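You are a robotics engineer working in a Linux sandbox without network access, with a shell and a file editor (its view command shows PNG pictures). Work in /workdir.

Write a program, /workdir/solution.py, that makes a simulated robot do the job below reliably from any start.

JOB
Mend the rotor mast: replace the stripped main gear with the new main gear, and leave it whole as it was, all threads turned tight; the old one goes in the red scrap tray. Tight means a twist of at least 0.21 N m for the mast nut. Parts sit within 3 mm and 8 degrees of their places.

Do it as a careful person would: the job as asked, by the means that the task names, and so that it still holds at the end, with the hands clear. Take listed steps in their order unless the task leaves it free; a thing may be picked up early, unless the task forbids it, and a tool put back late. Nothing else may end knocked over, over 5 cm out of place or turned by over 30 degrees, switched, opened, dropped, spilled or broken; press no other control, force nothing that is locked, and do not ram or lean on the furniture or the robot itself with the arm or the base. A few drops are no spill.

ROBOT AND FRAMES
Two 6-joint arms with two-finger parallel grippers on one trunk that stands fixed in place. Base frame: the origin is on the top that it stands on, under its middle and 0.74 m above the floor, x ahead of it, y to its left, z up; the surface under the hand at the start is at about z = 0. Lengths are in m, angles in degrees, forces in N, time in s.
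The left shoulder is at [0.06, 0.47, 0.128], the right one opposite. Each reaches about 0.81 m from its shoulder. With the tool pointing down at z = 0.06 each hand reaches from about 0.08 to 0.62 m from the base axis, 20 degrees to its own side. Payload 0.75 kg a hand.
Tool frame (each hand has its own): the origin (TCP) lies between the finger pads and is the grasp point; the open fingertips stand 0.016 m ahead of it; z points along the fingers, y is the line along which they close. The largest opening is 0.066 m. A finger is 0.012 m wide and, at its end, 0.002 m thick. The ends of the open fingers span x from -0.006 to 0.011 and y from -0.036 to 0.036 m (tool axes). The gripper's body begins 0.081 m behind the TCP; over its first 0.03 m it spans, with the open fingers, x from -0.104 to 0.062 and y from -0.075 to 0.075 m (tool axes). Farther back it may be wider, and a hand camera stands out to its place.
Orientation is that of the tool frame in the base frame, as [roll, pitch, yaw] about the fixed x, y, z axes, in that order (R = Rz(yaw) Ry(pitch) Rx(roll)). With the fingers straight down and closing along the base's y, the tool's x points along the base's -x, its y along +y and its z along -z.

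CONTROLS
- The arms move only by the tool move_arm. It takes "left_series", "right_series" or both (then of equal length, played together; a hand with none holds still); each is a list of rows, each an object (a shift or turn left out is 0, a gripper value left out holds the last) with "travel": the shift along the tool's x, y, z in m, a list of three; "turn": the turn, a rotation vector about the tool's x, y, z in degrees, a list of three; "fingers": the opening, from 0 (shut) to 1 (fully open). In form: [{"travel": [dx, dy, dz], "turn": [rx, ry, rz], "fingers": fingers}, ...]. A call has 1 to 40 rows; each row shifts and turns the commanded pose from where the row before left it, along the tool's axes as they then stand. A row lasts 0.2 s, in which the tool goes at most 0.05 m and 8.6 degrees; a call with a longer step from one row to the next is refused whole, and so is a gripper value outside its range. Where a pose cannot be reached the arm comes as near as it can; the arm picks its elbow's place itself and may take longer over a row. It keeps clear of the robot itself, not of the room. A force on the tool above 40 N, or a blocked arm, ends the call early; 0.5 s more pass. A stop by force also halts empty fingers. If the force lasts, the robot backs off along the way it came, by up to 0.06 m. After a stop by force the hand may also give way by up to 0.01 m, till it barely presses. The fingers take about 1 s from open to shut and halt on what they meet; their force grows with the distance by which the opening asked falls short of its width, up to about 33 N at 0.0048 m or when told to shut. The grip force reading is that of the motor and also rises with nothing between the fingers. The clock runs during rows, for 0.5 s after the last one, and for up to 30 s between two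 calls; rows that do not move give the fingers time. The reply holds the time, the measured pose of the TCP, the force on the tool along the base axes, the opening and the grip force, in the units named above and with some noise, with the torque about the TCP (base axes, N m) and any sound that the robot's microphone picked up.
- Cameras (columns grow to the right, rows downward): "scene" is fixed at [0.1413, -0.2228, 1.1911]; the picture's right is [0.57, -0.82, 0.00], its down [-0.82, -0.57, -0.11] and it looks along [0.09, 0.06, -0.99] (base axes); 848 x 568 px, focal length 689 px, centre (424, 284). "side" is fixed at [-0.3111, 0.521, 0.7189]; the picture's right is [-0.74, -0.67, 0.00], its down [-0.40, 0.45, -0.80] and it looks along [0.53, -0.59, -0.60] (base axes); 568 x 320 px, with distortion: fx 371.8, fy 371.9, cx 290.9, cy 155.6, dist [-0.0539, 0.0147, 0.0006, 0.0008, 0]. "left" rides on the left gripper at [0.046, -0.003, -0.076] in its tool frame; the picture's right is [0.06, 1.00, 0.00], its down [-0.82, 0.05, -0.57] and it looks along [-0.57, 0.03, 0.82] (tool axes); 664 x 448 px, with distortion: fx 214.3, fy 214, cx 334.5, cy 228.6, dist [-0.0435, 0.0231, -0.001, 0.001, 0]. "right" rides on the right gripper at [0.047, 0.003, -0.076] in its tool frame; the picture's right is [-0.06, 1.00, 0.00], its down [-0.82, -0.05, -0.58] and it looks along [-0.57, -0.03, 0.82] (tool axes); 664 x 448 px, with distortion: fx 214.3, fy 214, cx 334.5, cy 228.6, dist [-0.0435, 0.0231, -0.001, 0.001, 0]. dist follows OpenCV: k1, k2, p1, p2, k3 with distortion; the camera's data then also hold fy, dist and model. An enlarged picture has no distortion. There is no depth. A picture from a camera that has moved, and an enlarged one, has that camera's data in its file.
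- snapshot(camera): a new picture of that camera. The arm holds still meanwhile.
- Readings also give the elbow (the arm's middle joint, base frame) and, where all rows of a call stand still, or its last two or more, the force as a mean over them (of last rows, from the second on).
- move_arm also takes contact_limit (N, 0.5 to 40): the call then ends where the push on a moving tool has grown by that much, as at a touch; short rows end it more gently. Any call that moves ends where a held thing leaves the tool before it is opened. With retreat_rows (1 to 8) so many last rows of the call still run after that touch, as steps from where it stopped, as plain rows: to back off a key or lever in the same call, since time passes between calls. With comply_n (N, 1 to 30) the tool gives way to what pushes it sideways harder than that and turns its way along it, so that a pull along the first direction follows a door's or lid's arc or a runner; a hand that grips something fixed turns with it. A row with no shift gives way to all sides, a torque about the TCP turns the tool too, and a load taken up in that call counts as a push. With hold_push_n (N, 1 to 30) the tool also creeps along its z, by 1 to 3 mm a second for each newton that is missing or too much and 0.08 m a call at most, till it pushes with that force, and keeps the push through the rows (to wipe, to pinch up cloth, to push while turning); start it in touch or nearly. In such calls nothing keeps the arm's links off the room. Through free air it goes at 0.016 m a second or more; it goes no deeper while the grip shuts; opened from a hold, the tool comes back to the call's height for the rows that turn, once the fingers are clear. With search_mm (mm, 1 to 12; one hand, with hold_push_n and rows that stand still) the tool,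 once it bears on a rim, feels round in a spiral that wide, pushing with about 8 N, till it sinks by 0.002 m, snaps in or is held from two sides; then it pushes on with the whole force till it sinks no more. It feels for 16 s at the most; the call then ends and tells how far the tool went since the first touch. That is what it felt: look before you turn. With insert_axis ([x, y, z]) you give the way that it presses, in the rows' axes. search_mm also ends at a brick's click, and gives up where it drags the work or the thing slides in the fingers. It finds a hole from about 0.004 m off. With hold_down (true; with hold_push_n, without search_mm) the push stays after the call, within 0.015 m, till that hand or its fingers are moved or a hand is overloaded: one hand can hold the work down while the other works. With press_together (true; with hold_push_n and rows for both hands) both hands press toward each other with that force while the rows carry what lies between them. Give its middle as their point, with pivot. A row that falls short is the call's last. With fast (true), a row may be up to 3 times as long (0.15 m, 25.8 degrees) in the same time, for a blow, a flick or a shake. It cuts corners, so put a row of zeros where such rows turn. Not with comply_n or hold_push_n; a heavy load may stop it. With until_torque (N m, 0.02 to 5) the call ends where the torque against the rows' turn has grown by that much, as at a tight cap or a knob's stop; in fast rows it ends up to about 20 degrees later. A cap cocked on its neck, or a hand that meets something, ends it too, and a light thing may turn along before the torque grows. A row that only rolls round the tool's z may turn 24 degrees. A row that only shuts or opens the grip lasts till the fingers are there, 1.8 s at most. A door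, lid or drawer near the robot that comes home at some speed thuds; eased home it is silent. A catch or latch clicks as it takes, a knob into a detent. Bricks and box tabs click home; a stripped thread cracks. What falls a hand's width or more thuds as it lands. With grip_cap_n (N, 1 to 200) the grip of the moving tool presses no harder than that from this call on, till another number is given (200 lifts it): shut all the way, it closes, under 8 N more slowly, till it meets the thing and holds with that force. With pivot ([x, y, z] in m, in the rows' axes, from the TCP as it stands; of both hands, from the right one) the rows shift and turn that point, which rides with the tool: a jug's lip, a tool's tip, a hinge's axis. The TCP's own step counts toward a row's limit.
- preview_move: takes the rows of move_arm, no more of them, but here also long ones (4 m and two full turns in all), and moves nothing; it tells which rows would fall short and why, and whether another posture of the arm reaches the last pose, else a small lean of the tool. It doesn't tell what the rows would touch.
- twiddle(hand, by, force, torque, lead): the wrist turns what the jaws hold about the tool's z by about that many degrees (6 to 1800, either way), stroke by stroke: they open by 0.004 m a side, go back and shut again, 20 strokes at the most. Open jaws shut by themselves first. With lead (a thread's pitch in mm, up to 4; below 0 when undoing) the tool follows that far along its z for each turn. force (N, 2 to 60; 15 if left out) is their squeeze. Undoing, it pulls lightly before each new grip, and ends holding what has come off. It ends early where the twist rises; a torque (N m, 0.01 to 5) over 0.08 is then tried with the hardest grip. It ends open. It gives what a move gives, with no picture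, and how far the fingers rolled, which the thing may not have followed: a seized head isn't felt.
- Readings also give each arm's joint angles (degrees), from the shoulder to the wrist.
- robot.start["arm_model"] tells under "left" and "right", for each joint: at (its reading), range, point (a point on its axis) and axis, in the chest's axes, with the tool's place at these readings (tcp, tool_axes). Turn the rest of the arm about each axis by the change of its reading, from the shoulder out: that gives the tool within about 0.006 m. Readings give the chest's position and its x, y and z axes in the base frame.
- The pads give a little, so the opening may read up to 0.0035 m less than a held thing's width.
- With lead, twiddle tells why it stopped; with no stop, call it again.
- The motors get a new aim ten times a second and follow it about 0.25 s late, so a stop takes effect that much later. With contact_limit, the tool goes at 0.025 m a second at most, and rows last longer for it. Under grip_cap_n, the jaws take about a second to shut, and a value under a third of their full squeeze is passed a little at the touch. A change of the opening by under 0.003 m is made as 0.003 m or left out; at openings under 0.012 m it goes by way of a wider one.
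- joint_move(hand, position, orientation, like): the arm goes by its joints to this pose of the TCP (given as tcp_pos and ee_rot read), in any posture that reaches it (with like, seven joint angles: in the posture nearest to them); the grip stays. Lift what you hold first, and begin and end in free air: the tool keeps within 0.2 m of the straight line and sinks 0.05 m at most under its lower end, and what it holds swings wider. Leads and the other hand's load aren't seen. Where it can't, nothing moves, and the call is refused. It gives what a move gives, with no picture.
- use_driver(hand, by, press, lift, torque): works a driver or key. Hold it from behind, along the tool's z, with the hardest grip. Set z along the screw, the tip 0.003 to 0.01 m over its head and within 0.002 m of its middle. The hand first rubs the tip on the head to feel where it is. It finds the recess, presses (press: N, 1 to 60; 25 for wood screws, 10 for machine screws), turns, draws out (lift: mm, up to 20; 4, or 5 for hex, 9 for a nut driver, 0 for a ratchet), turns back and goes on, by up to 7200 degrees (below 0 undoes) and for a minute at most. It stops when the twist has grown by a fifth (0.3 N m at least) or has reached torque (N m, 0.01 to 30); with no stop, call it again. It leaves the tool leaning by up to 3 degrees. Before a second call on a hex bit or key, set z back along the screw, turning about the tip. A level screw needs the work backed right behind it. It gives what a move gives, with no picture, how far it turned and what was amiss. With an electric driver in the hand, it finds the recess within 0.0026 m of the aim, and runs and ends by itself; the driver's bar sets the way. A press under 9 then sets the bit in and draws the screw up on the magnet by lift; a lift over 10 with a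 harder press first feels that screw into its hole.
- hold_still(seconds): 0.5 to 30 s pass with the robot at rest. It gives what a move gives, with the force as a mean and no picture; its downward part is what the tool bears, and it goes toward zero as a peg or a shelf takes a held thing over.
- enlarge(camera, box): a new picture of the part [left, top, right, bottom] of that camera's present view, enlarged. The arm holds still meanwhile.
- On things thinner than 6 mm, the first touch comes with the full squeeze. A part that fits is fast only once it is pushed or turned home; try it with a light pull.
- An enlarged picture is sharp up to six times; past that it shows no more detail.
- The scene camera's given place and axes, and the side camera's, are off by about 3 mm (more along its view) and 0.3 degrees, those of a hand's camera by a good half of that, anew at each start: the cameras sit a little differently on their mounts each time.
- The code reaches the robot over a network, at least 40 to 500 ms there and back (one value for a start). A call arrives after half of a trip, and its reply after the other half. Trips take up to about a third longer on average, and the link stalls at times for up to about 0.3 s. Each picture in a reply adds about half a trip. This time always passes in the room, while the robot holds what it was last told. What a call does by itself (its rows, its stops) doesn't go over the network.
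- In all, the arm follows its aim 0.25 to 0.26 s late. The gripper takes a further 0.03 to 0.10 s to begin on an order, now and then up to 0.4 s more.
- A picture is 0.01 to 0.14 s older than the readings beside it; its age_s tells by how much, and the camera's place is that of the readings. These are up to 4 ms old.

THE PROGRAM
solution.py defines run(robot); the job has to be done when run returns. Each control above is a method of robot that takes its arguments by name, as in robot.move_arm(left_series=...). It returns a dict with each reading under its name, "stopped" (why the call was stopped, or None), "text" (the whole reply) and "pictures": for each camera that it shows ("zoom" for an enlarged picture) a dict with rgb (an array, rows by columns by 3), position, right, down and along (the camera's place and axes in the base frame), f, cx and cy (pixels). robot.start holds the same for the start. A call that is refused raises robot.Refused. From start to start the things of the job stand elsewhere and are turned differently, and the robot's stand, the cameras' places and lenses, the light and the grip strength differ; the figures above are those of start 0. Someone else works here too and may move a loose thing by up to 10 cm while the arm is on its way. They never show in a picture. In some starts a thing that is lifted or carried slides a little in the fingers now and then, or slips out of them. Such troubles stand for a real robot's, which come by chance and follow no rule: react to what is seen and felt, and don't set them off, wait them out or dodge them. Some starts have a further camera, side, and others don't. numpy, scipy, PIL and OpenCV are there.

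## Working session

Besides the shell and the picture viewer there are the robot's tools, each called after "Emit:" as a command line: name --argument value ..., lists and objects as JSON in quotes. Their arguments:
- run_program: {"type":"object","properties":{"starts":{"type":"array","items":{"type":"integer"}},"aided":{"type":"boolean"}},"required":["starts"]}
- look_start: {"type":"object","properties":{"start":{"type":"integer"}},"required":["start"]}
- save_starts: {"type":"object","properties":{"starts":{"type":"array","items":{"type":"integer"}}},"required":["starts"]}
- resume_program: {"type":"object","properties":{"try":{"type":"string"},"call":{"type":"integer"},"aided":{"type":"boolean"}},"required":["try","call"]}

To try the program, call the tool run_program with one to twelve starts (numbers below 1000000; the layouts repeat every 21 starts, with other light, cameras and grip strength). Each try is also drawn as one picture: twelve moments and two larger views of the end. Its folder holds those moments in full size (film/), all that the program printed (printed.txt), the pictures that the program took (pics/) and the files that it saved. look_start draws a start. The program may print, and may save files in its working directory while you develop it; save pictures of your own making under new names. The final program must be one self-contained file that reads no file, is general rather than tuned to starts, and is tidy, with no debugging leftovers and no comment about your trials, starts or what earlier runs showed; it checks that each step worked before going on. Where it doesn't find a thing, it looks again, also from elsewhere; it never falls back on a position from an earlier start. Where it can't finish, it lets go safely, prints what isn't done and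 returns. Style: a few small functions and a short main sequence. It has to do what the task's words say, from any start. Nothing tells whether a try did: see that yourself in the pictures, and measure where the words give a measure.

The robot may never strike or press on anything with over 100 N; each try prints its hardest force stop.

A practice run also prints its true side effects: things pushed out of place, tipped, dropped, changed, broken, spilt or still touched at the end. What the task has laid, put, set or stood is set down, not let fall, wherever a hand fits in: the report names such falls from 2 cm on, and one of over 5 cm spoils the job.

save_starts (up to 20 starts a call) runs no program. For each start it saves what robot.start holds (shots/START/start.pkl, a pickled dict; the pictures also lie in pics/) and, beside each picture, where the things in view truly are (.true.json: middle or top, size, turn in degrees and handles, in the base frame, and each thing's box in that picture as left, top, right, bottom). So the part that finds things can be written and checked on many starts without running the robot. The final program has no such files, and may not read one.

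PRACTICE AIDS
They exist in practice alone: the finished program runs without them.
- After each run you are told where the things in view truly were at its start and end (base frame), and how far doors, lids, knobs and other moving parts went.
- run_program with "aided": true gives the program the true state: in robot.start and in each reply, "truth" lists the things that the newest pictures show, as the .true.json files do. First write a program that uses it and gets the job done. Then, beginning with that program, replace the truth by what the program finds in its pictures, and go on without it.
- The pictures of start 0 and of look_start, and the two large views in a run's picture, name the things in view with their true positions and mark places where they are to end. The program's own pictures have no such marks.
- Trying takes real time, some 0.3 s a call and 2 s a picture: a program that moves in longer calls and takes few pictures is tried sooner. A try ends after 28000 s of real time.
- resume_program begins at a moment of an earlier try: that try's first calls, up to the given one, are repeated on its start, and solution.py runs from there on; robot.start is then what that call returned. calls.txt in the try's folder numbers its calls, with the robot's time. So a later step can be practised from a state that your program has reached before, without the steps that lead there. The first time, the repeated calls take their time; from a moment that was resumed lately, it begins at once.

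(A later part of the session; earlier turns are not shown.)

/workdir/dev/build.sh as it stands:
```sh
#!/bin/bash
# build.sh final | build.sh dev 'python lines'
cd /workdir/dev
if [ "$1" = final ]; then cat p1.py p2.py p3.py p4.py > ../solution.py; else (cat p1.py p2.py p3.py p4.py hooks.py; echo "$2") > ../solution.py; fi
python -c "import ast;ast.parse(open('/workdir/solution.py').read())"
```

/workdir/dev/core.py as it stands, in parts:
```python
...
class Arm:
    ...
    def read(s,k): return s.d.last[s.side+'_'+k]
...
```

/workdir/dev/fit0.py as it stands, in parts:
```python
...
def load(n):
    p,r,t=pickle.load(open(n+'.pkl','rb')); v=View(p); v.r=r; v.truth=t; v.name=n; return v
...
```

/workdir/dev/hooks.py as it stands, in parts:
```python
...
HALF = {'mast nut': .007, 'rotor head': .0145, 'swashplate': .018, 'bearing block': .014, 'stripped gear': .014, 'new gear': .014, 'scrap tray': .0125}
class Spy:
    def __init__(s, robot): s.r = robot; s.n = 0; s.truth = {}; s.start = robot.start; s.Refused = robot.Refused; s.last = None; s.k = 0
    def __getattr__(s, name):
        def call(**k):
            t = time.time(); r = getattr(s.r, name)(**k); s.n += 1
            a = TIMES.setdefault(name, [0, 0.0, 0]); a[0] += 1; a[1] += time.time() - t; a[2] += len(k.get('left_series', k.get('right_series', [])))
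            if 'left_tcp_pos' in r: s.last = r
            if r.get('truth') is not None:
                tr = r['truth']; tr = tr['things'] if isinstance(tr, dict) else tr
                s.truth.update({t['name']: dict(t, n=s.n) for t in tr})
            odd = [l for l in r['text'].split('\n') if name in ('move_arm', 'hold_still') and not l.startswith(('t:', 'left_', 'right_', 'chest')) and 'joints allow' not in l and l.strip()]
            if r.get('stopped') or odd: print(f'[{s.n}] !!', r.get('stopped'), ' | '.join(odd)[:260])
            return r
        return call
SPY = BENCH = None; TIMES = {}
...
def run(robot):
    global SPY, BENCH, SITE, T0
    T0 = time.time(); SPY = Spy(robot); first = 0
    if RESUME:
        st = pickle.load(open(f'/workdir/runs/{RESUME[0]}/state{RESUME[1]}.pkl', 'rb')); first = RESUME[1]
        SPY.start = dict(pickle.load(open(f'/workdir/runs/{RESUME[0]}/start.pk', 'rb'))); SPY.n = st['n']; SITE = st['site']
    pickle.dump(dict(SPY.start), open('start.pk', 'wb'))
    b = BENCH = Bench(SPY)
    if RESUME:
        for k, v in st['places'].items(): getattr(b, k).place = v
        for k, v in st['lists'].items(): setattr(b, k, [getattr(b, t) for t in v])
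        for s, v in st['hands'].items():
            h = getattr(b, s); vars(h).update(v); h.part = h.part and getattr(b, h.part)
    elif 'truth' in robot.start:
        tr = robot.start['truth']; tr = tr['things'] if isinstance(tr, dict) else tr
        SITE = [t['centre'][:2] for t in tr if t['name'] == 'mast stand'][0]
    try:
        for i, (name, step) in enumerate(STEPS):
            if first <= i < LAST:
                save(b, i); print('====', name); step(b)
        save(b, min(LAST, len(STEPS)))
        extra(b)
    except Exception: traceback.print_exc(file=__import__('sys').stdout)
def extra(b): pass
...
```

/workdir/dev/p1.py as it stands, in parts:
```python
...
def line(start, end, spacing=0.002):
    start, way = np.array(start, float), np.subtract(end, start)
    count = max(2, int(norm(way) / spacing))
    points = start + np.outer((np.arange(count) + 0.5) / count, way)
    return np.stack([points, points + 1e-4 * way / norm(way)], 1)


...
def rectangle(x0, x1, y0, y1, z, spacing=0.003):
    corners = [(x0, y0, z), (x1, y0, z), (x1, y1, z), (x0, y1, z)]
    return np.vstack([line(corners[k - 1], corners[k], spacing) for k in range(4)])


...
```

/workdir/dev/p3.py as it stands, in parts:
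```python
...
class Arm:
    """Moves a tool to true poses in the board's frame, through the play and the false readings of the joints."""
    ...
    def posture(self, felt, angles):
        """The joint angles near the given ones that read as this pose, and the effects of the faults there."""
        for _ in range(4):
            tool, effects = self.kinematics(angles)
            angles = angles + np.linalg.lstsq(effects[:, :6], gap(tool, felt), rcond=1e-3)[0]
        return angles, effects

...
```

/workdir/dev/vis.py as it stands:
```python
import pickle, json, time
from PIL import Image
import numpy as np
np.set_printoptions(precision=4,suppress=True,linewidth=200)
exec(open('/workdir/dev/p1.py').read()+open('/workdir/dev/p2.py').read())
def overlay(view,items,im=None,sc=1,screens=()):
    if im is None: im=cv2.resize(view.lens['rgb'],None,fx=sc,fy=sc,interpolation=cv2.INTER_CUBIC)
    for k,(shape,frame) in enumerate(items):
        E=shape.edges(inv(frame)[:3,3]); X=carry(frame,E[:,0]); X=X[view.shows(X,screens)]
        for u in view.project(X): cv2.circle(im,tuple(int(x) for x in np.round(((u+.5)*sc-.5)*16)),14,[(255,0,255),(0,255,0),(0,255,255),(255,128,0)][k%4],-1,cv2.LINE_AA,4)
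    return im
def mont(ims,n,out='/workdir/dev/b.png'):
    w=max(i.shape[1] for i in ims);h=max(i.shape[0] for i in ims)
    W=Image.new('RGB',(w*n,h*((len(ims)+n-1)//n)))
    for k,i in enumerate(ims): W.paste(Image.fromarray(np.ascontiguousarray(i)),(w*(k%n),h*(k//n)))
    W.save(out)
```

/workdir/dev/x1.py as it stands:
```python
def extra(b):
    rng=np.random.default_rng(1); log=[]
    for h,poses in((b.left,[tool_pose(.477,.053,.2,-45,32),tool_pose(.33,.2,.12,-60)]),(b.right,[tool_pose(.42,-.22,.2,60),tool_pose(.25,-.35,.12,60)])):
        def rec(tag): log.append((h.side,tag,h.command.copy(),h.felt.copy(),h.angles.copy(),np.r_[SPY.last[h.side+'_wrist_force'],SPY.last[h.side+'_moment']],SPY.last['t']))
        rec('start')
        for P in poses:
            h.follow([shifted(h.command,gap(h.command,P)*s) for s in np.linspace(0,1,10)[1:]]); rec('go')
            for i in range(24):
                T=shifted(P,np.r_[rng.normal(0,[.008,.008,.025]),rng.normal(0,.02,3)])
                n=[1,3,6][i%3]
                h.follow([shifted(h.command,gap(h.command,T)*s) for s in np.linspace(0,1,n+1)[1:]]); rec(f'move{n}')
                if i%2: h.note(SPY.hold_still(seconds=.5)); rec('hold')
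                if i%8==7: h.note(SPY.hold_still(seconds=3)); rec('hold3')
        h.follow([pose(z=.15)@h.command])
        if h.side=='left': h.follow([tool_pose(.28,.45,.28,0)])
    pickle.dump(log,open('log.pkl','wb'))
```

```bash
cd /workdir/dev; python - <<'EOF'
s=open('hooks.py').read()
s=s.replace("s.last = None; s.k = 0","s.last = robot.start if 'left_tcp_pos' in robot.start else None; s.k = 0")
s=s.replace("class Spy:","say = print\nLOG = open('log.txt', 'w', buffering=1)\ndef print(*a): say(*a, file=LOG)\nclass Spy:")
s=s.replace("except Exception: traceback.print_exc(file=__import__('sys').stdout)","except Exception as e: traceback.print_exc(file=LOG); say('FAILED', repr(e), 'at call', SPY.n)")
open('hooks.py','w').write(s)
EOF
./build.sh dev "$(cat x1.py; echo 'LAST=0')"
```

```text
(no output)
```

Emit:
run_program --starts '[1,4,9]' --aided true

```text
start 1: the program ran to its end; ended at 281 s after 163 calls; force stops 0; side effects: none; picture: runs/020_start1/film.png
truly, at the start (base frame, m): main gear middle [0.284, 0.22, 0.024], turned 128.0 degrees; bearing block middle [0.27, -0.08, 0.088], turned -90.0 degrees; swashplate middle [0.266, -0.08, 0.12], turned -90.0 degrees; rotor head middle [0.27, -0.08, 0.152], turned -90.0 degrees; mast nut middle [0.27, -0.08, 0.174], turned -90.0 degrees; stripped main gear middle [0.27, -0.08, 0.06], turned -90.0 degrees; red scrap tray inside top [0.285, -0.33, 0.014], turned -90.0 degrees; blue tool box lid middle [0.623, 0.355, 0.27], turned to -0.0 degrees (shut 0.0, open 100.0); scrap tray middle [0.285, -0.33, 0.023], turned -90.0 degrees; blue tool box middle [0.631, 0.352, 0.115], turned 65.0 degrees; mast stand middle [0.27, -0.08, 0.093], turned -90.0 degrees; rotor project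 board middle [0.325, -0.08, 0.01], turned -90.0 degrees; rotor leaflet middle [0.568, -0.426, 0.133], turned -90.0 degrees
truly, at the end (base frame, m): main gear middle [0.284, 0.22, 0.024], turned 128.0 degrees; bearing block middle [0.27, -0.08, 0.088], turned -90.0 degrees; swashplate middle [0.266, -0.08, 0.12], turned -90.0 degrees; rotor head middle [0.27, -0.08, 0.152], turned -90.0 degrees; mast nut middle [0.27, -0.08, 0.174], turned -90.0 degrees; stripped main gear middle [0.27, -0.08, 0.06], turned -90.0 degrees; red scrap tray inside top [0.285, -0.33, 0.014], turned -90.0 degrees; scrap tray middle [0.285, -0.33, 0.023], turned -90.0 degrees; blue tool box lid middle [0.623, 0.355, 0.27], turned to -0.0 degrees (shut 0.0, open 100.0); mast stand middle [0.27, -0.08, 0.093], turned -90.0 degrees; rotor leaflet middle [0.568, -0.426, 0.133], turned -90.0 degrees; rotor project board middle [0.325, -0.08, 0.01], turned -90.0 degrees; blue tool box middle [0.631, 0.352, 0.115], turned 65.0 degrees
truly, parts that move: blue tool box lid turns from 0 (shut) to 100 (open) degrees: -0 at the start, -0 to -0 on the way, -0 at the end

start 4: the program ran to its end; ended at 236 s after 163 calls; force stops 0; side effects: none; picture: runs/020_start4/film.png
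truly, at the start (base frame, m): main gear middle [0.248, 0.151, 0.024], turned -162.0 degrees; swashplate middle [0.266, -0.08, 0.12], turned -90.0 degrees; rotor head middle [0.27, -0.08, 0.152], turned -90.0 degrees; mast nut middle [0.27, -0.08, 0.174], turned -90.0 degrees; stripped main gear middle [0.27, -0.08, 0.06], turned -90.0 degrees; red scrap tray inside top [0.285, -0.33, 0.014], turned -90.0 degrees; blue tool box lid middle [0.623, 0.355, 0.27], turned to -0.0 degrees (shut 0.0, open 100.0); scrap tray middle [0.285, -0.33, 0.023], turned -90.0 degrees; mast stand middle [0.27, -0.08, 0.093], turned -90.0 degrees; blue tool box middle [0.63, 0.352, 0.115], turned 65.0 degrees; rotor project board middle [0.325, -0.08, 0.01], turned -90.0 degrees; blue tool box latch middle [0.748, 0.392, 0.237], turned to -0.0 degrees (shut 0.0, open 80.0); rotor leaflet middle [0.579, -0.397, 0.133], turned -87.0 degrees
truly, at the end (base frame, m): main gear middle [0.248, 0.151, 0.024], turned -162.0 degrees; bearing block middle [0.27, -0.08, 0.088], turned -90.0 degrees; swashplate middle [0.266, -0.08, 0.12], turned -90.0 degrees; rotor head middle [0.27, -0.08, 0.152], turned -90.0 degrees; mast nut middle [0.27, -0.08, 0.174], turned -90.0 degrees; stripped main gear middle [0.27, -0.08, 0.06], turned -90.0 degrees; red scrap tray inside top [0.285, -0.33, 0.014], turned -90.0 degrees; scrap tray middle [0.285, -0.33, 0.023], turned -90.0 degrees; blue tool box lid middle [0.623, 0.355, 0.27], turned to -0.0 degrees (shut 0.0, open 100.0); mast stand middle [0.27, -0.08, 0.093], turned -90.0 degrees; rotor leaflet middle [0.579, -0.397, 0.133], turned -87.0 degrees; rotor project board middle [0.325, -0.08, 0.01], turned -90.0 degrees; blue tool box middle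 [0.63, 0.352, 0.115], turned 65.0 degrees
truly, parts that move: blue tool box lid turns from 0 (shut) to 100 (open) degrees: -0 at the start, -0 to -0 on the way, -0 at the end; blue tool box latch turns from 0 (shut) to 80 (open) degrees: -0 at the start, -0 to -0 on the way, -0 at the end

start 9: the program ran to its end; ended at 252 s after 163 calls; force stops 0; side effects: none; picture: runs/020_start9/film.png
truly, at the start (base frame, m): main gear middle [0.253, 0.191, 0.024], turned -146.0 degrees; bearing block middle [0.27, -0.08, 0.088], turned -90.0 degrees; swashplate middle [0.266, -0.08, 0.12], turned -90.0 degrees; rotor head middle [0.27, -0.08, 0.152], turned -90.0 degrees; mast nut middle [0.27, -0.08, 0.174], turned -90.0 degrees; stripped main gear middle [0.27, -0.08, 0.06], turned -90.0 degrees; red scrap tray inside top [0.285, -0.33, 0.014], turned -90.0 degrees; blue tool box lid middle [0.623, 0.355, 0.27], turned to -0.0 degrees (shut 0.0, open 100.0); scrap tray middle [0.285, -0.33, 0.023], turned -90.0 degrees; blue tool box middle [0.631, 0.352, 0.115], turned 65.0 degrees; mast stand middle [0.27, -0.08, 0.093], turned -90.0 degrees; rotor project board middle [0.325, -0.08, 0.01], turned -90.0 degrees; rotor leaflet middle [0.591, -0.388, 0.133], turned -86.0 degrees
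truly, at the end (base frame, m): main gear middle [0.253, 0.191, 0.024], turned -146.0 degrees; bearing block middle [0.27, -0.08, 0.088], turned -90.0 degrees; swashplate middle [0.266, -0.08, 0.12], turned -90.0 degrees; rotor head middle [0.27, -0.08, 0.152], turned -90.0 degrees; mast nut middle [0.27, -0.08, 0.174], turned -90.0 degrees; stripped main gear middle [0.27, -0.08, 0.06], turned -90.0 degrees; red scrap tray inside top [0.285, -0.33, 0.014], turned -90.0 degrees; scrap tray middle [0.285, -0.33, 0.023], turned -90.0 degrees; blue tool box lid middle [0.623, 0.355, 0.27], turned to -0.0 degrees (shut 0.0, open 100.0); mast stand middle [0.27, -0.08, 0.093], turned -90.0 degrees; rotor project board middle [0.325, -0.08, 0.01], turned -90.0 degrees; rotor leaflet middle [0.591, -0.388, 0.133], turned -86.0 degrees; blue tool box middle [0.631, 0.352, 0.115], turned 65.0 degrees
truly, parts that move: blue tool box lid turns from 0 (shut) to 100 (open) degrees: -0 at the start, -0 to -0 on the way, -0 at the end
```

```bash
cd /workdir; ls -l --time-style=full-iso runs/020*/log.pkl runs/020*/state0.pkl; tail -n 3 runs/020*/log.txt
```

```text
-rw-r--r-- 1 agent agent 80715 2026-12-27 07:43:33.664832746 +0000 runs/020_start1/log.pkl
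-rw-r--r-- 1 agent agent  6166 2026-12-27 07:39:32.949775529 +0000 runs/020_start1/state0.pkl
-rw-r--r-- 1 agent agent 80715 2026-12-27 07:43:07.240833932 +0000 runs/020_start4/log.pkl
-rw-r--r-- 1 agent agent  6166 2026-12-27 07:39:34.246867729 +0000 runs/020_start4/state0.pkl
-rw-r--r-- 1 agent agent 80715 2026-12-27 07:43:16.011082916 +0000 runs/020_start9/log.pkl
-rw-r--r-- 1 agent agent  6166 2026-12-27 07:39:33.108033375 +0000 runs/020_start9/state0.pkl
==> runs/020_start1/log.txt <==
==== step 0 at call 0 (0 s, cpu 1) {}

==> runs/020_start4/log.txt <==
==== step 0 at call 0 (0 s, cpu 1) {}

==> runs/020_start9/log.txt <==
==== step 0 at call 0 (0 s, cpu 1) {}
```

```bash
cd /workdir/dev; cat > k5.py <<'EOF'
from vis import *
exec(open('p3.py').read())
import types, matplotlib; matplotlib.use('Agg'); import matplotlib.pyplot as plt
fig,ax=plt.subplots(6,6,figsize=(20,16))
for si,s in enumerate((1,4,9)):
  st=pickle.load(open(f'../runs/020_start{s}/start.pk','rb')); log=pickle.load(open(f'../runs/020_start{s}/log.pkl','rb'))
  for hi,side in enumerate(('left','right')):
    a=Arm(types.SimpleNamespace(start=st),side); R=[]
    for sd,tag,C,Fe,q,W,t in log:
        if sd!=side: continue
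        qf,E=a.posture(Fe,q); qc,_=a.posture(C,qf)
        R.append((tag,np.degrees(qc-qf),np.degrees(qf),E[:,:6].T@W))
    d=np.array([r[1] for r in R]); q=np.array([r[2] for r in R]); tau=np.array([r[3] for r in R]); tags=np.array([r[0] for r in R])
    dq=np.diff(q,axis=0,prepend=q[:1])
    for j in range(6):
        A=ax[si*2+hi,j]; half=np.arange(len(R))>len(R)//2
        for k,c in(('move1','r'),('move3','orange'),('move6','g'),('hold','b'),('hold3','k')):
            m=tags==k; A.scatter(d[m&~half,j],tau[m&~half,j],c=c,marker='o',s=14); A.scatter(d[m&half,j],tau[m&half,j],c=c,marker='x',s=20)
        A.grid(); A.set_title(f'{s} {side} j{j}')
    print(s,side,'hold drift rms',np.sqrt((dq[tags=='hold']**2).mean(0)).round(3),'hold3',np.sqrt((dq[tags=='hold3']**2).mean(0)).round(3))
plt.tight_layout(); plt.savefig('a.png',dpi=80)
EOF
python k5.py
```

```text
Traceback (most recent call last):
  File "/workdir/dev/k5.py", line 3, in <module>
    import types, matplotlib; matplotlib.use('Agg'); import matplotlib.pyplot as plt
    ^^^^^^^^^^^^^^^^^^^^^^^^
ModuleNotFoundError: No module named 'matplotlib'
```

```bash
cd /workdir/dev; cat > plot.py <<'EOF'
import cv2, numpy as np
COL=dict(r=(255,0,0),orange=(255,150,0),g=(0,160,0),b=(0,0,255),k=(0,0,0))
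def panel(sets,title,w=300,h=220,xl=None,yl=None):
    im=np.full((h,w,3),255,np.uint8); X=np.concatenate([s[0] for s in sets]); Y=np.concatenate([s[1] for s in sets])
    xl=xl or (X.min(),X.max()); yl=yl or (Y.min(),Y.max())
    f=lambda x,y:(int(10+(x-xl[0])/(xl[1]-xl[0])*(w-20)),int(h-10-(y-yl[0])/(yl[1]-yl[0])*(h-35)))
    cv2.line(im,f(0,yl[0]),f(0,yl[1]),(200,200,200)); cv2.line(im,f(xl[0],0),f(xl[1],0),(200,200,200))
    for x,y,c,m in sets:
        for a,b in zip(x,y): cv2.circle(im,f(a,b),3,COL[c],-1 if m=='o' else 1,cv2.LINE_AA)
    cv2.putText(im,f'{title} x{xl[0]:.2f}..{xl[1]:.2f} y{yl[0]:.2f}..{yl[1]:.2f}',(2,14),0,.42,(0,0,0),1,cv2.LINE_AA); cv2.rectangle(im,(0,0),(w-1,h-1),(0,0,0))
    return im
EOF
cat > k5.py <<'EOF'
from vis import *
from plot import panel
exec(open('p3.py').read())
import types
ims=[];DATA={}
for si,s in enumerate((1,4,9)):
  st=pickle.load(open(f'../runs/020_start{s}/start.pk','rb')); log=pickle.load(open(f'../runs/020_start{s}/log.pkl','rb'))
  for hi,side in enumerate(('left','right')):
    a=Arm(types.SimpleNamespace(start=st),side); R=[]
    for sd,tag,C,Fe,q,W,t in log:
        if sd!=side: continue
        qf,E=a.posture(Fe,q); qc,_=a.posture(C,qf)
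        R.append((tag,np.degrees(qc-qf),np.degrees(qf),E[:,:6].T@W,E[:,:6],q))
    d=np.array([r[1] for r in R]); q=np.array([r[2] for r in R]); tau=np.array([r[3] for r in R]); tags=np.array([r[0] for r in R])
    dq=np.diff(q,axis=0,prepend=q[:1]); DATA[s,side]=(tags,d,q,tau,np.array([r[4] for r in R]))
    for j in range(6):
        half=np.arange(len(R))>len(R)//2; S=[]
        for k,c in(('move1','r'),('move3','orange'),('move6','g'),('hold','b'),('hold3','k')):
            m=tags==k; S+=[(d[m&~half,j],tau[m&~half,j],c,'o'),(d[m&half,j],tau[m&half,j],c,'x')]
        ims.append(panel(S,f'{s}{side[0]}{j}'))
    print(s,side,'hold drift rms',np.sqrt((dq[tags=='hold']**2).mean(0)).round(3),'hold3',np.sqrt((dq[tags=='hold3']**2).mean(0)).round(3))
mont(ims,6,'a.png'); pickle.dump(DATA,open('k5.pkl','wb'))
EOF
python k5.py
```

```text
1 left hold drift rms [0.07  0.075 0.191 0.138 0.165 0.098] hold3 [0.046 0.102 0.119 0.051 0.027 0.083]
1 right hold drift rms [0.087 0.087 0.193 0.106 0.178 0.096] hold3 [0.052 0.115 0.147 0.032 0.042 0.048]
4 left hold drift rms [0.065 0.053 0.182 0.136 0.197 0.12 ] hold3 [0.033 0.057 0.119 0.04  0.089 0.058]
4 right hold drift rms [0.108 0.105 0.189 0.082 0.187 0.174] hold3 [0.054 0.069 0.184 0.049 0.086 0.097]
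9 left hold drift rms [0.033 0.091 0.172 0.088 0.164 0.078] hold3 [0.093 0.112 0.172 0.131 0.091 0.106]
9 right hold drift rms [0.084 0.087 0.165 0.066 0.172 0.122] hold3 [0.038 0.082 0.122 0.033 0.07  0.037]
```

View /workdir/dev/a.png

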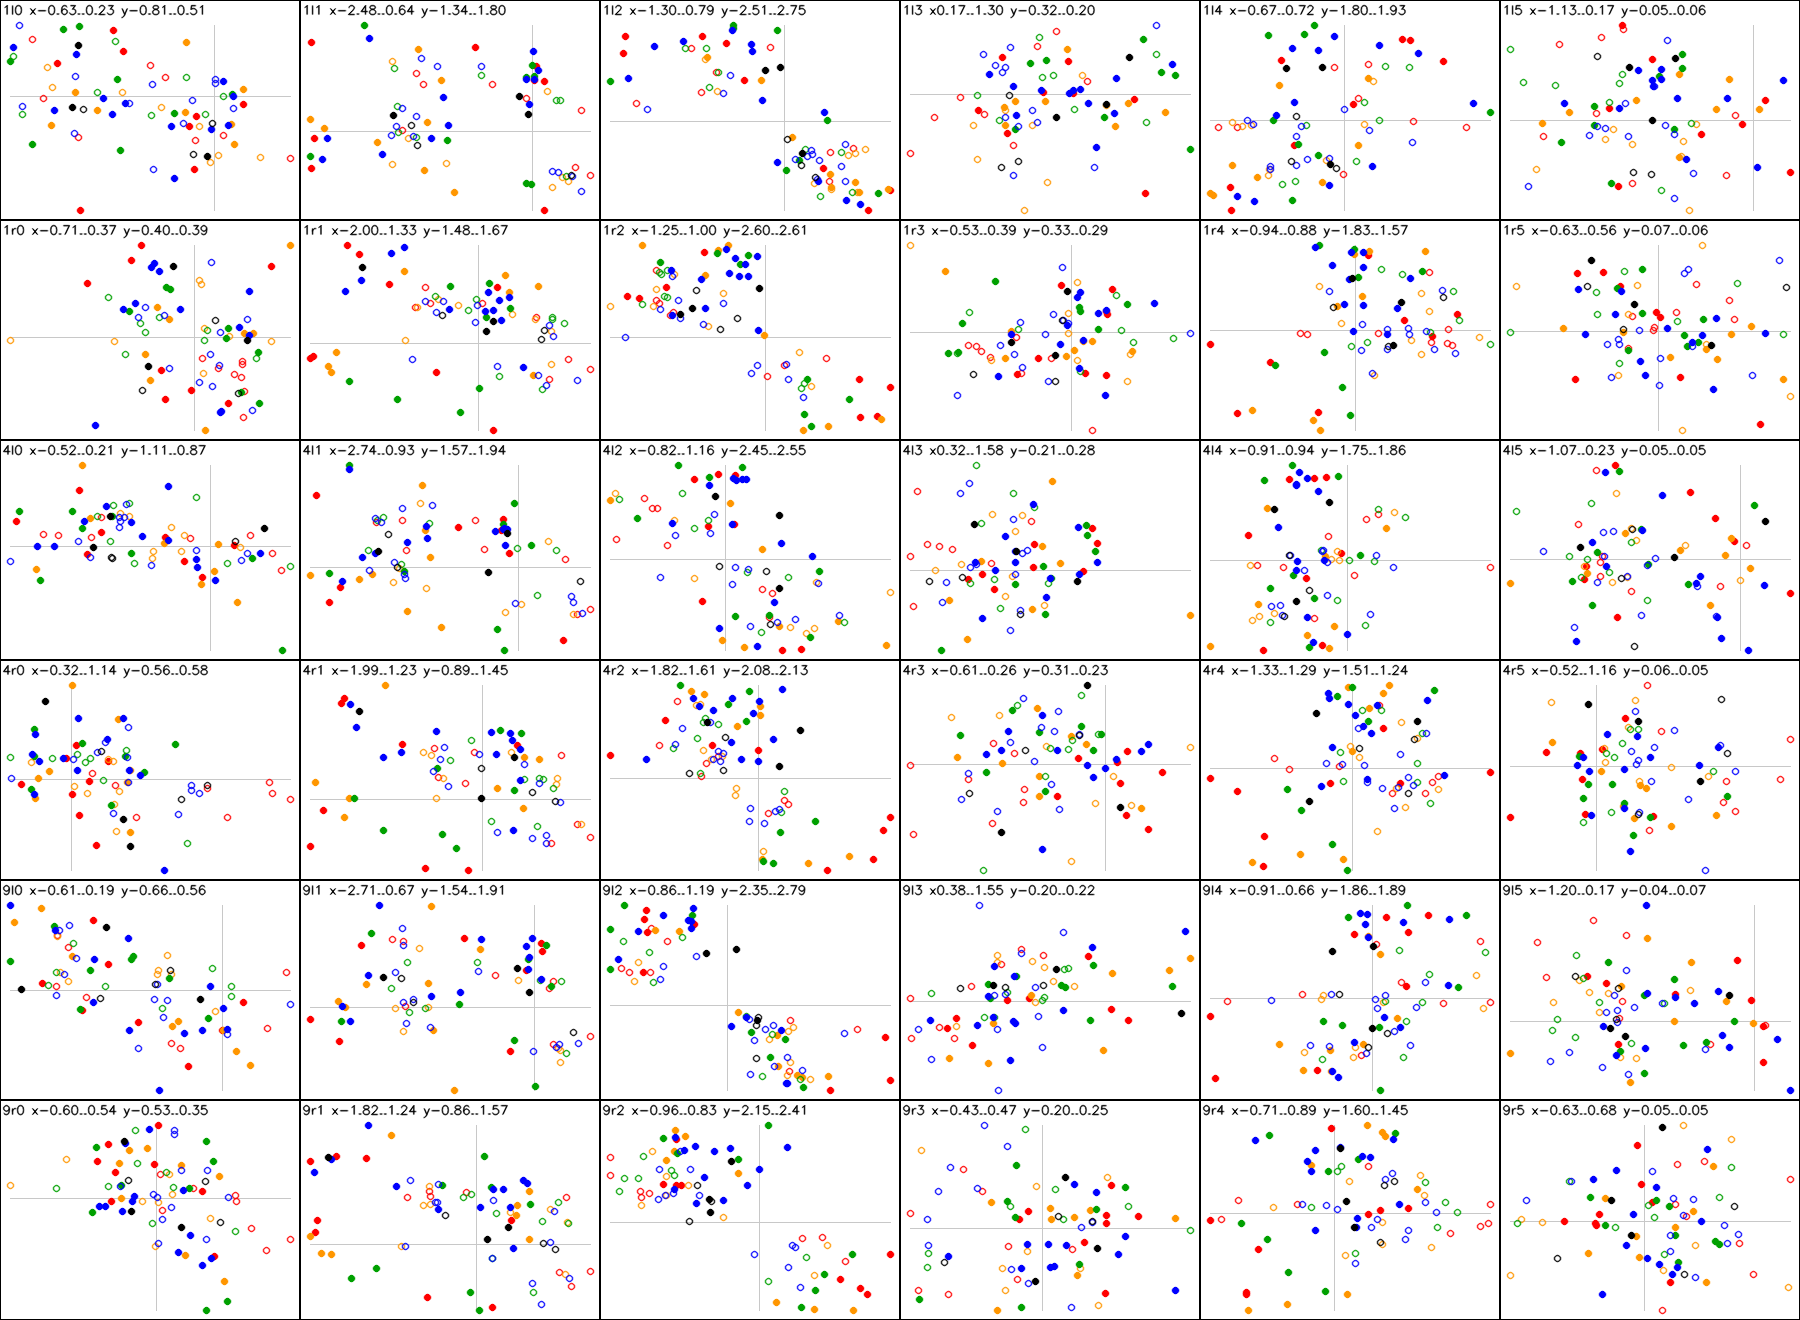

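```bash
cd /workdir/dev; cat > k6.py <<'EOF'
from vis import *
from plot import panel
DATA=pickle.load(open('k5.pkl','rb')); ims=[]
for (s,side),(tags,d,q,tau,E) in DATA.items():
    dq=np.diff(q,axis=0,prepend=q[:1]); 
    for i in range(1,len(q)):
        if tags[i].startswith('hold'): dq[i]+=dq[i-1]
    half=np.arange(len(q))>len(q)//2
    for j in range(6):
        S=[]
        for k,c in(('move1','r'),('move3','orange'),('move6','g'),('hold','b'),('hold3','k')):
            m=tags==k; S+=[(dq[m&~half,j],d[m&~half,j],c,'o'),(dq[m&half,j],d[m&half,j],c,'x')]
        ims.append(panel(S,f'{s}{side[0]}{j}'))
mont(ims,6,'a.png')
EOF
python k6.py
```

```text
(no output)
```

View /workdir/dev/a.png

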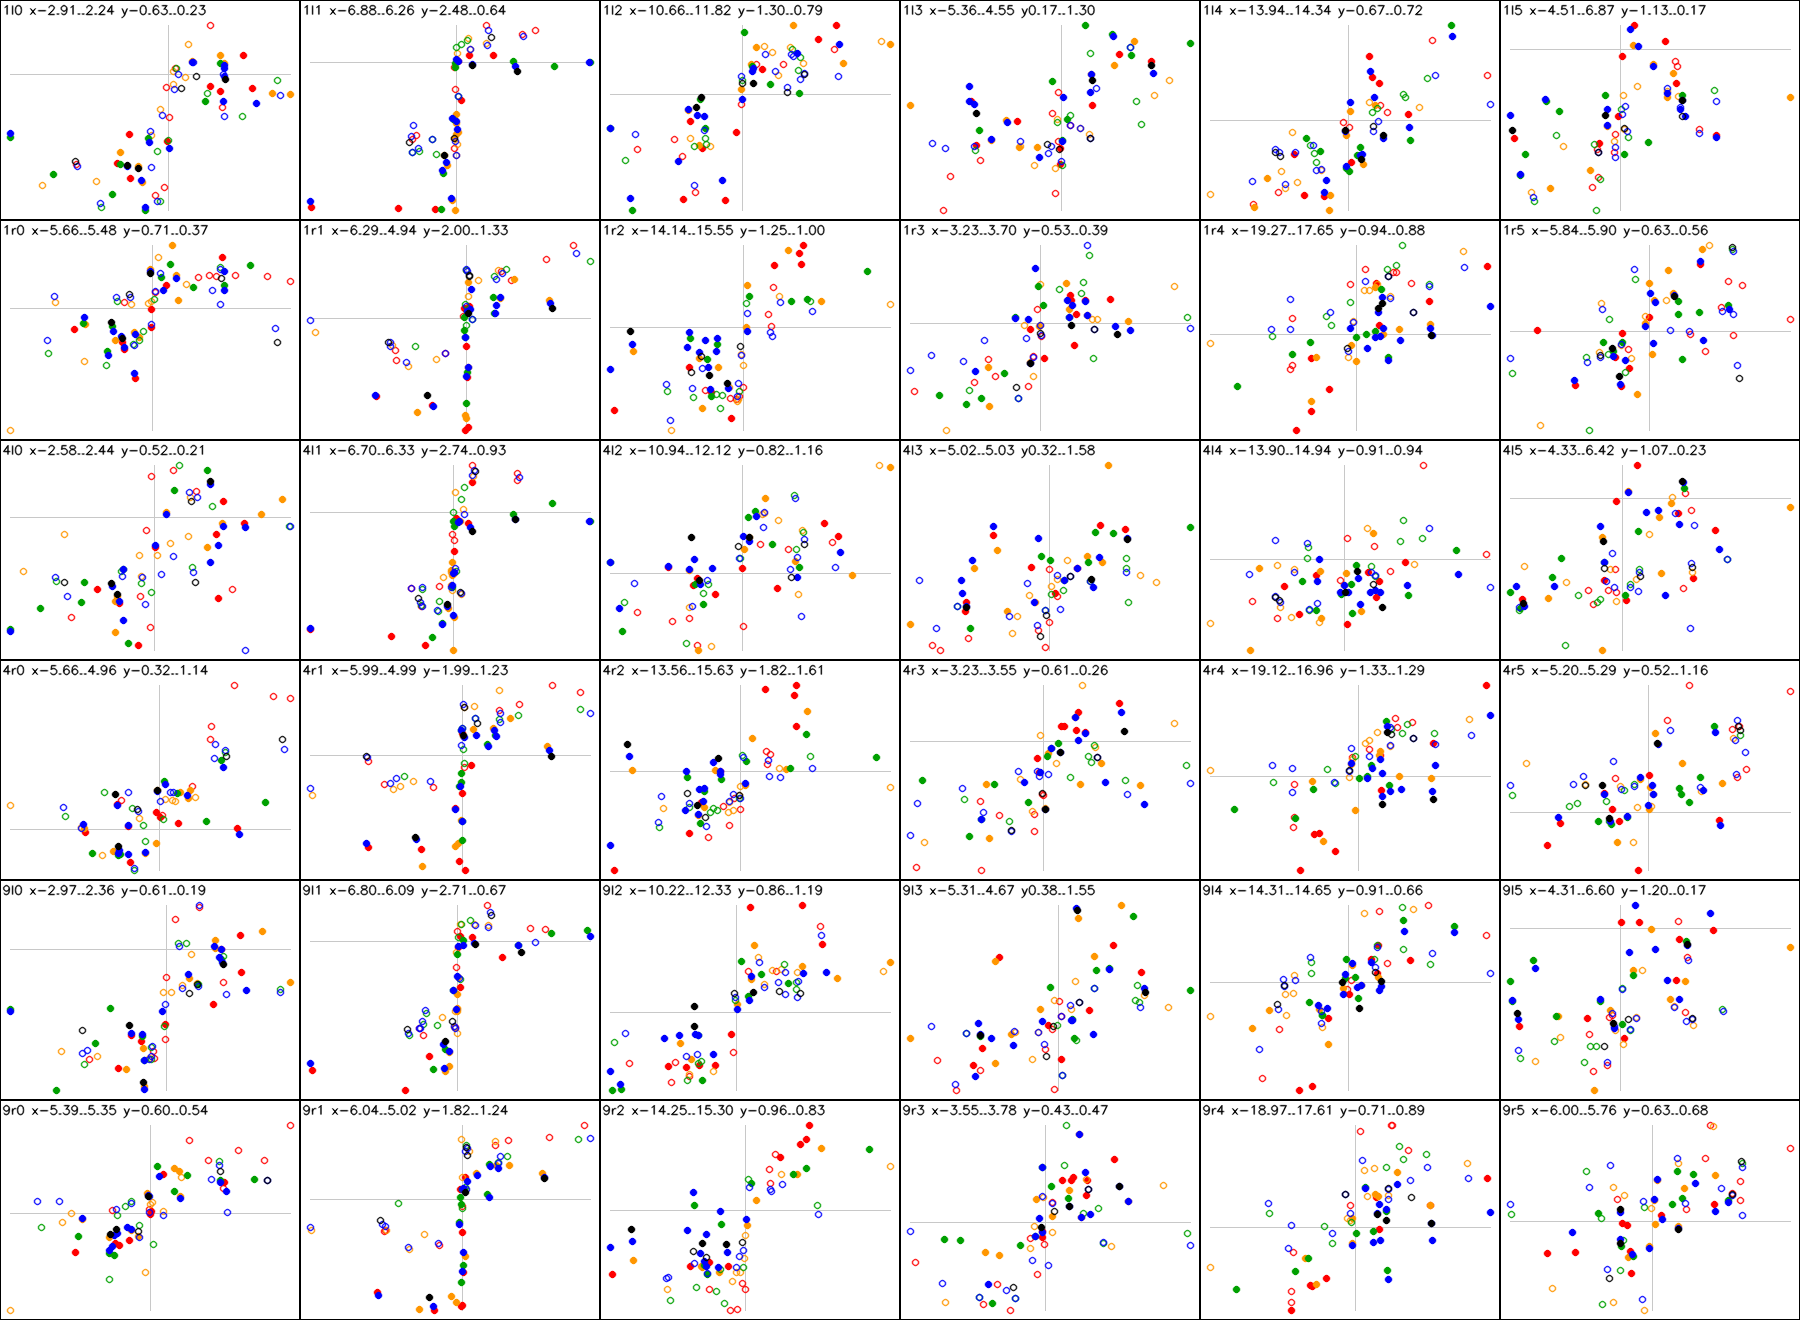

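```bash
cd /workdir/dev; cat > k7.py <<'EOF'
from vis import *
DATA=pickle.load(open('k5.pkl','rb'))
for j in range(6):
  print('joint',j)
  for (s,side),(tags,d,q,tau,E) in DATA.items():
    dq=np.diff(q,axis=0,prepend=q[:1]); last=dq.copy()
    for i in range(1,len(q)):
        if tags[i].startswith('hold'): dq[i]+=dq[i-1]
    mv=np.char.startswith(tags,'move'); n=np.array([int(t[4:]) if t.startswith('move') else 1 for t in tags])
    m=(abs(dq[:,j])>.4)&(tags!='go')&(tags!='start')
    load=abs(E[:,2,1]); w=np.sign(dq[:,j]); half=(np.arange(len(q))>len(q)//2)*1.
    X=np.c_[half,1-half,w*half,w*(1-half),w*mv,dq[:,j]*mv/n,dq[:,j]][m]; c=np.linalg.lstsq(X,d[m,j],rcond=None)[0]
    print('  ',s,side[0],'lever',load[half>0].mean().round(2),load[half==0].mean().round(2),'centre',c[:2].round(2),'band',c[2:4].round(2),'early',c[4].round(2),'vel',c[5].round(3),'prop',c[6].round(3),'rms',np.std(d[m,j]-X@c).round(2),m.sum())
EOF
python k7.py
```

```text
joint 0
   1 l lever 0.38 0.59 centre [-0.29 -0.22] band [0.32 0.28] early 0.03 vel -0.023 prop -0.074 rms 0.08 52
   1 r lever 0.23 0.44 centre [-0.01 -0.01] band [0.05 0.13] early 0.07 vel 0.017 prop 0.005 rms 0.13 63
   4 l lever 0.38 0.59 centre [-0.15 -0.17] band [0.07 0.14] early 0.06 vel -0.069 prop 0.002 rms 0.13 57
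   4 r lever 0.23 0.44 centre [0.3  0.08] band [0.2 0.1] early -0.01 vel 0.063 prop 0.017 rms 0.2 66
   9 l lever 0.38 0.59 centre [-0.28 -0.24] band [0.23 0.22] early 0.02 vel 0.028 prop -0.052 rms 0.1 56
   9 r lever 0.23 0.44 centre [0.07 0.01] band [0.05 0.09] early 0.05 vel 0.033 prop 0.02 rms 0.11 64
joint 1
   1 l lever 0.38 0.59 centre [-0.49 -1.05] band [0.75 0.87] early 0.12 vel 0.022 prop 0.034 rms 0.17 45
   1 r lever 0.23 0.44 centre [ 0.17 -0.58] band [0.73 0.92] early 0.02 vel 0.057 prop -0.028 rms 0.18 42
   4 l lever 0.38 0.59 centre [-0.55 -1.22] band [1.1  1.09] early 0.06 vel 0.015 prop 0.002 rms 0.24 42
   4 r lever 0.23 0.44 centre [ 0.19 -0.63] band [0.48 0.85] early 0.16 vel 0.021 prop 0.002 rms 0.17 47
   9 l lever 0.38 0.59 centre [-0.6  -1.12] band [0.85 0.99] early 0.09 vel -0.004 prop 0.024 rms 0.17 44
   9 r lever 0.23 0.44 centre [ 0.17 -0.62] band [0.68 1.03] early 0.0 vel 0.049 prop -0.009 rms 0.17 44
joint 2
   1 l lever 0.38 0.59 centre [-0.12 -0.07] band [0.35 0.34] early 0.06 vel 0.028 prop 0.013 rms 0.25 71
   1 r lever 0.23 0.44 centre [-0.32 -0.01] band [0.42 0.4 ] early 0.12 vel 0.048 prop -0.01 rms 0.22 70
   4 l lever 0.38 0.59 centre [0.   0.12] band [0.23 0.09] early 0.23 vel -0.007 prop 0.004 rms 0.29 71
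   4 r lever 0.23 0.44 centre [-0.37  0.06] band [0.33 0.34] early -0.06 vel 0.134 prop -0.009 rms 0.37 70
   9 l lever 0.38 0.59 centre [-0.03  0.01] band [0.32 0.33] early 0.14 vel 0.031 prop 0.008 rms 0.2 70
   9 r lever 0.23 0.44 centre [-0.21  0.  ] band [0.38 0.29] early 0.12 vel 0.034 prop -0.003 rms 0.16 68
joint 3
   1 l lever 0.38 0.59 centre [0.67 0.89] band [0.11 0.12] early 0.08 vel 0.008 prop 0.007 rms 0.14 57
   1 r lever 0.23 0.44 centre [-0.1  -0.09] band [0.15 0.11] early 0.07 vel -0.0 prop -0.006 rms 0.12 55
   4 l lever 0.38 0.59 centre [0.69 0.89] band [-0.   -0.01] early 0.06 vel 0.028 prop 0.036 rms 0.16 61
   4 r lever 0.23 0.44 centre [-0.19 -0.17] band [0.16 0.16] early -0.02 vel 0.122 prop -0.029 rms 0.12 55
   9 l lever 0.38 0.59 centre [0.81 0.95] band [0.12 0.14] early -0.03 vel 0.032 prop 0.016 rms 0.19 65
   9 r lever 0.23 0.44 centre [-0.09 -0.02] band [0.28 0.25] early -0.01 vel 0.041 prop -0.059 rms 0.12 55
joint 4
   1 l lever 0.38 0.59 centre [-0.1  -0.18] band [0.02 0.1 ] early 0.04 vel 0.012 prop 0.03 rms 0.19 68
   1 r lever 0.23 0.44 centre [ 0.29 -0.1 ] band [0.15 0.14] early 0.03 vel 0.033 prop 0.004 rms 0.19 74
   4 l lever 0.38 0.59 centre [-0.13 -0.27] band [ 0.03 -0.09] early 0.11 vel 0.014 prop 0.011 rms 0.24 70
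   4 r lever 0.23 0.44 centre [ 0.29 -0.15] band [0.15 0.18] early 0.01 vel 0.061 prop 0.008 rms 0.27 75
   9 l lever 0.38 0.59 centre [ 0.07 -0.08] band [0.08 0.09] early 0.08 vel 0.026 prop 0.014 rms 0.2 71
   9 r lever 0.23 0.44 centre [ 0.25 -0.12] band [0.17 0.13] early 0.08 vel 0.032 prop 0.001 rms 0.18 74
joint 5
   1 l lever 0.38 0.59 centre [-0.58 -0.43] band [0.21 0.13] early 0.11 vel -0.013 prop -0.01 rms 0.19 61
   1 r lever 0.23 0.44 centre [ 0.03 -0.  ] band [-0.04  0.06] early 0.12 vel -0.045 prop 0.056 rms 0.21 68
   4 l lever 0.38 0.59 centre [-0.53 -0.37] band [0.   0.07] early 0.11 vel -0.025 prop 0.039 rms 0.21 66
   4 r lever 0.23 0.44 centre [0.43 0.11] band [0.17 0.09] early 0.11 vel -0.007 prop 0.001 rms 0.21 64
   9 l lever 0.38 0.59 centre [-0.72 -0.4 ] band [0.24 0.26] early -0.05 vel 0.077 prop -0.029 rms 0.19 61
   9 r lever 0.23 0.44 centre [0.11 0.01] band [0.21 0.13] early 0.07 vel 0.013 prop -0.021 rms 0.21 65
```

```bash
cd /workdir; ls; ls dev; cat dev/build.sh build.sh 2>/dev/null; wc -l dev/p*.py dev/hooks.py
```

```text
dev
pics
runs
shots
solution.py
start0
__pycache__
a.png
an1.py
an2.py
an3.py
an4.py
an5.py
an6.py
b.png
build.sh
c.png
core.py
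fit0.py
fit1.py
hooks.py
k1.pkl
k1.py
k2.py
k3.py
k4.py
k5.pkl
k5.py
k6.py
k7.py
lay.py
lay2.py
lib.py
m0.png
m12.png
m18.png
m6.png
mont.py
p1.py
p2.py
p3.py
p4.py
plot.py
t1.py
t2.py
t3.py
vis.py
x1.py
#!/bin/bash
# build.sh final | build.sh dev 'python lines'
cd /workdir/dev
if [ "$1" = final ]; then cat p1.py p2.py p3.py p4.py > ../solution.py; else (cat p1.py p2.py p3.py p4.py hooks.py; echo "$2") > ../solution.py; fi
python -c "import ast;ast.parse(open('/workdir/solution.py').read())"
  287 dev/p1.py
   82 dev/p2.py
  215 dev/p3.py
  255 dev/p4.py
   11 dev/plot.py
  103 dev/hooks.py
  953 total
```

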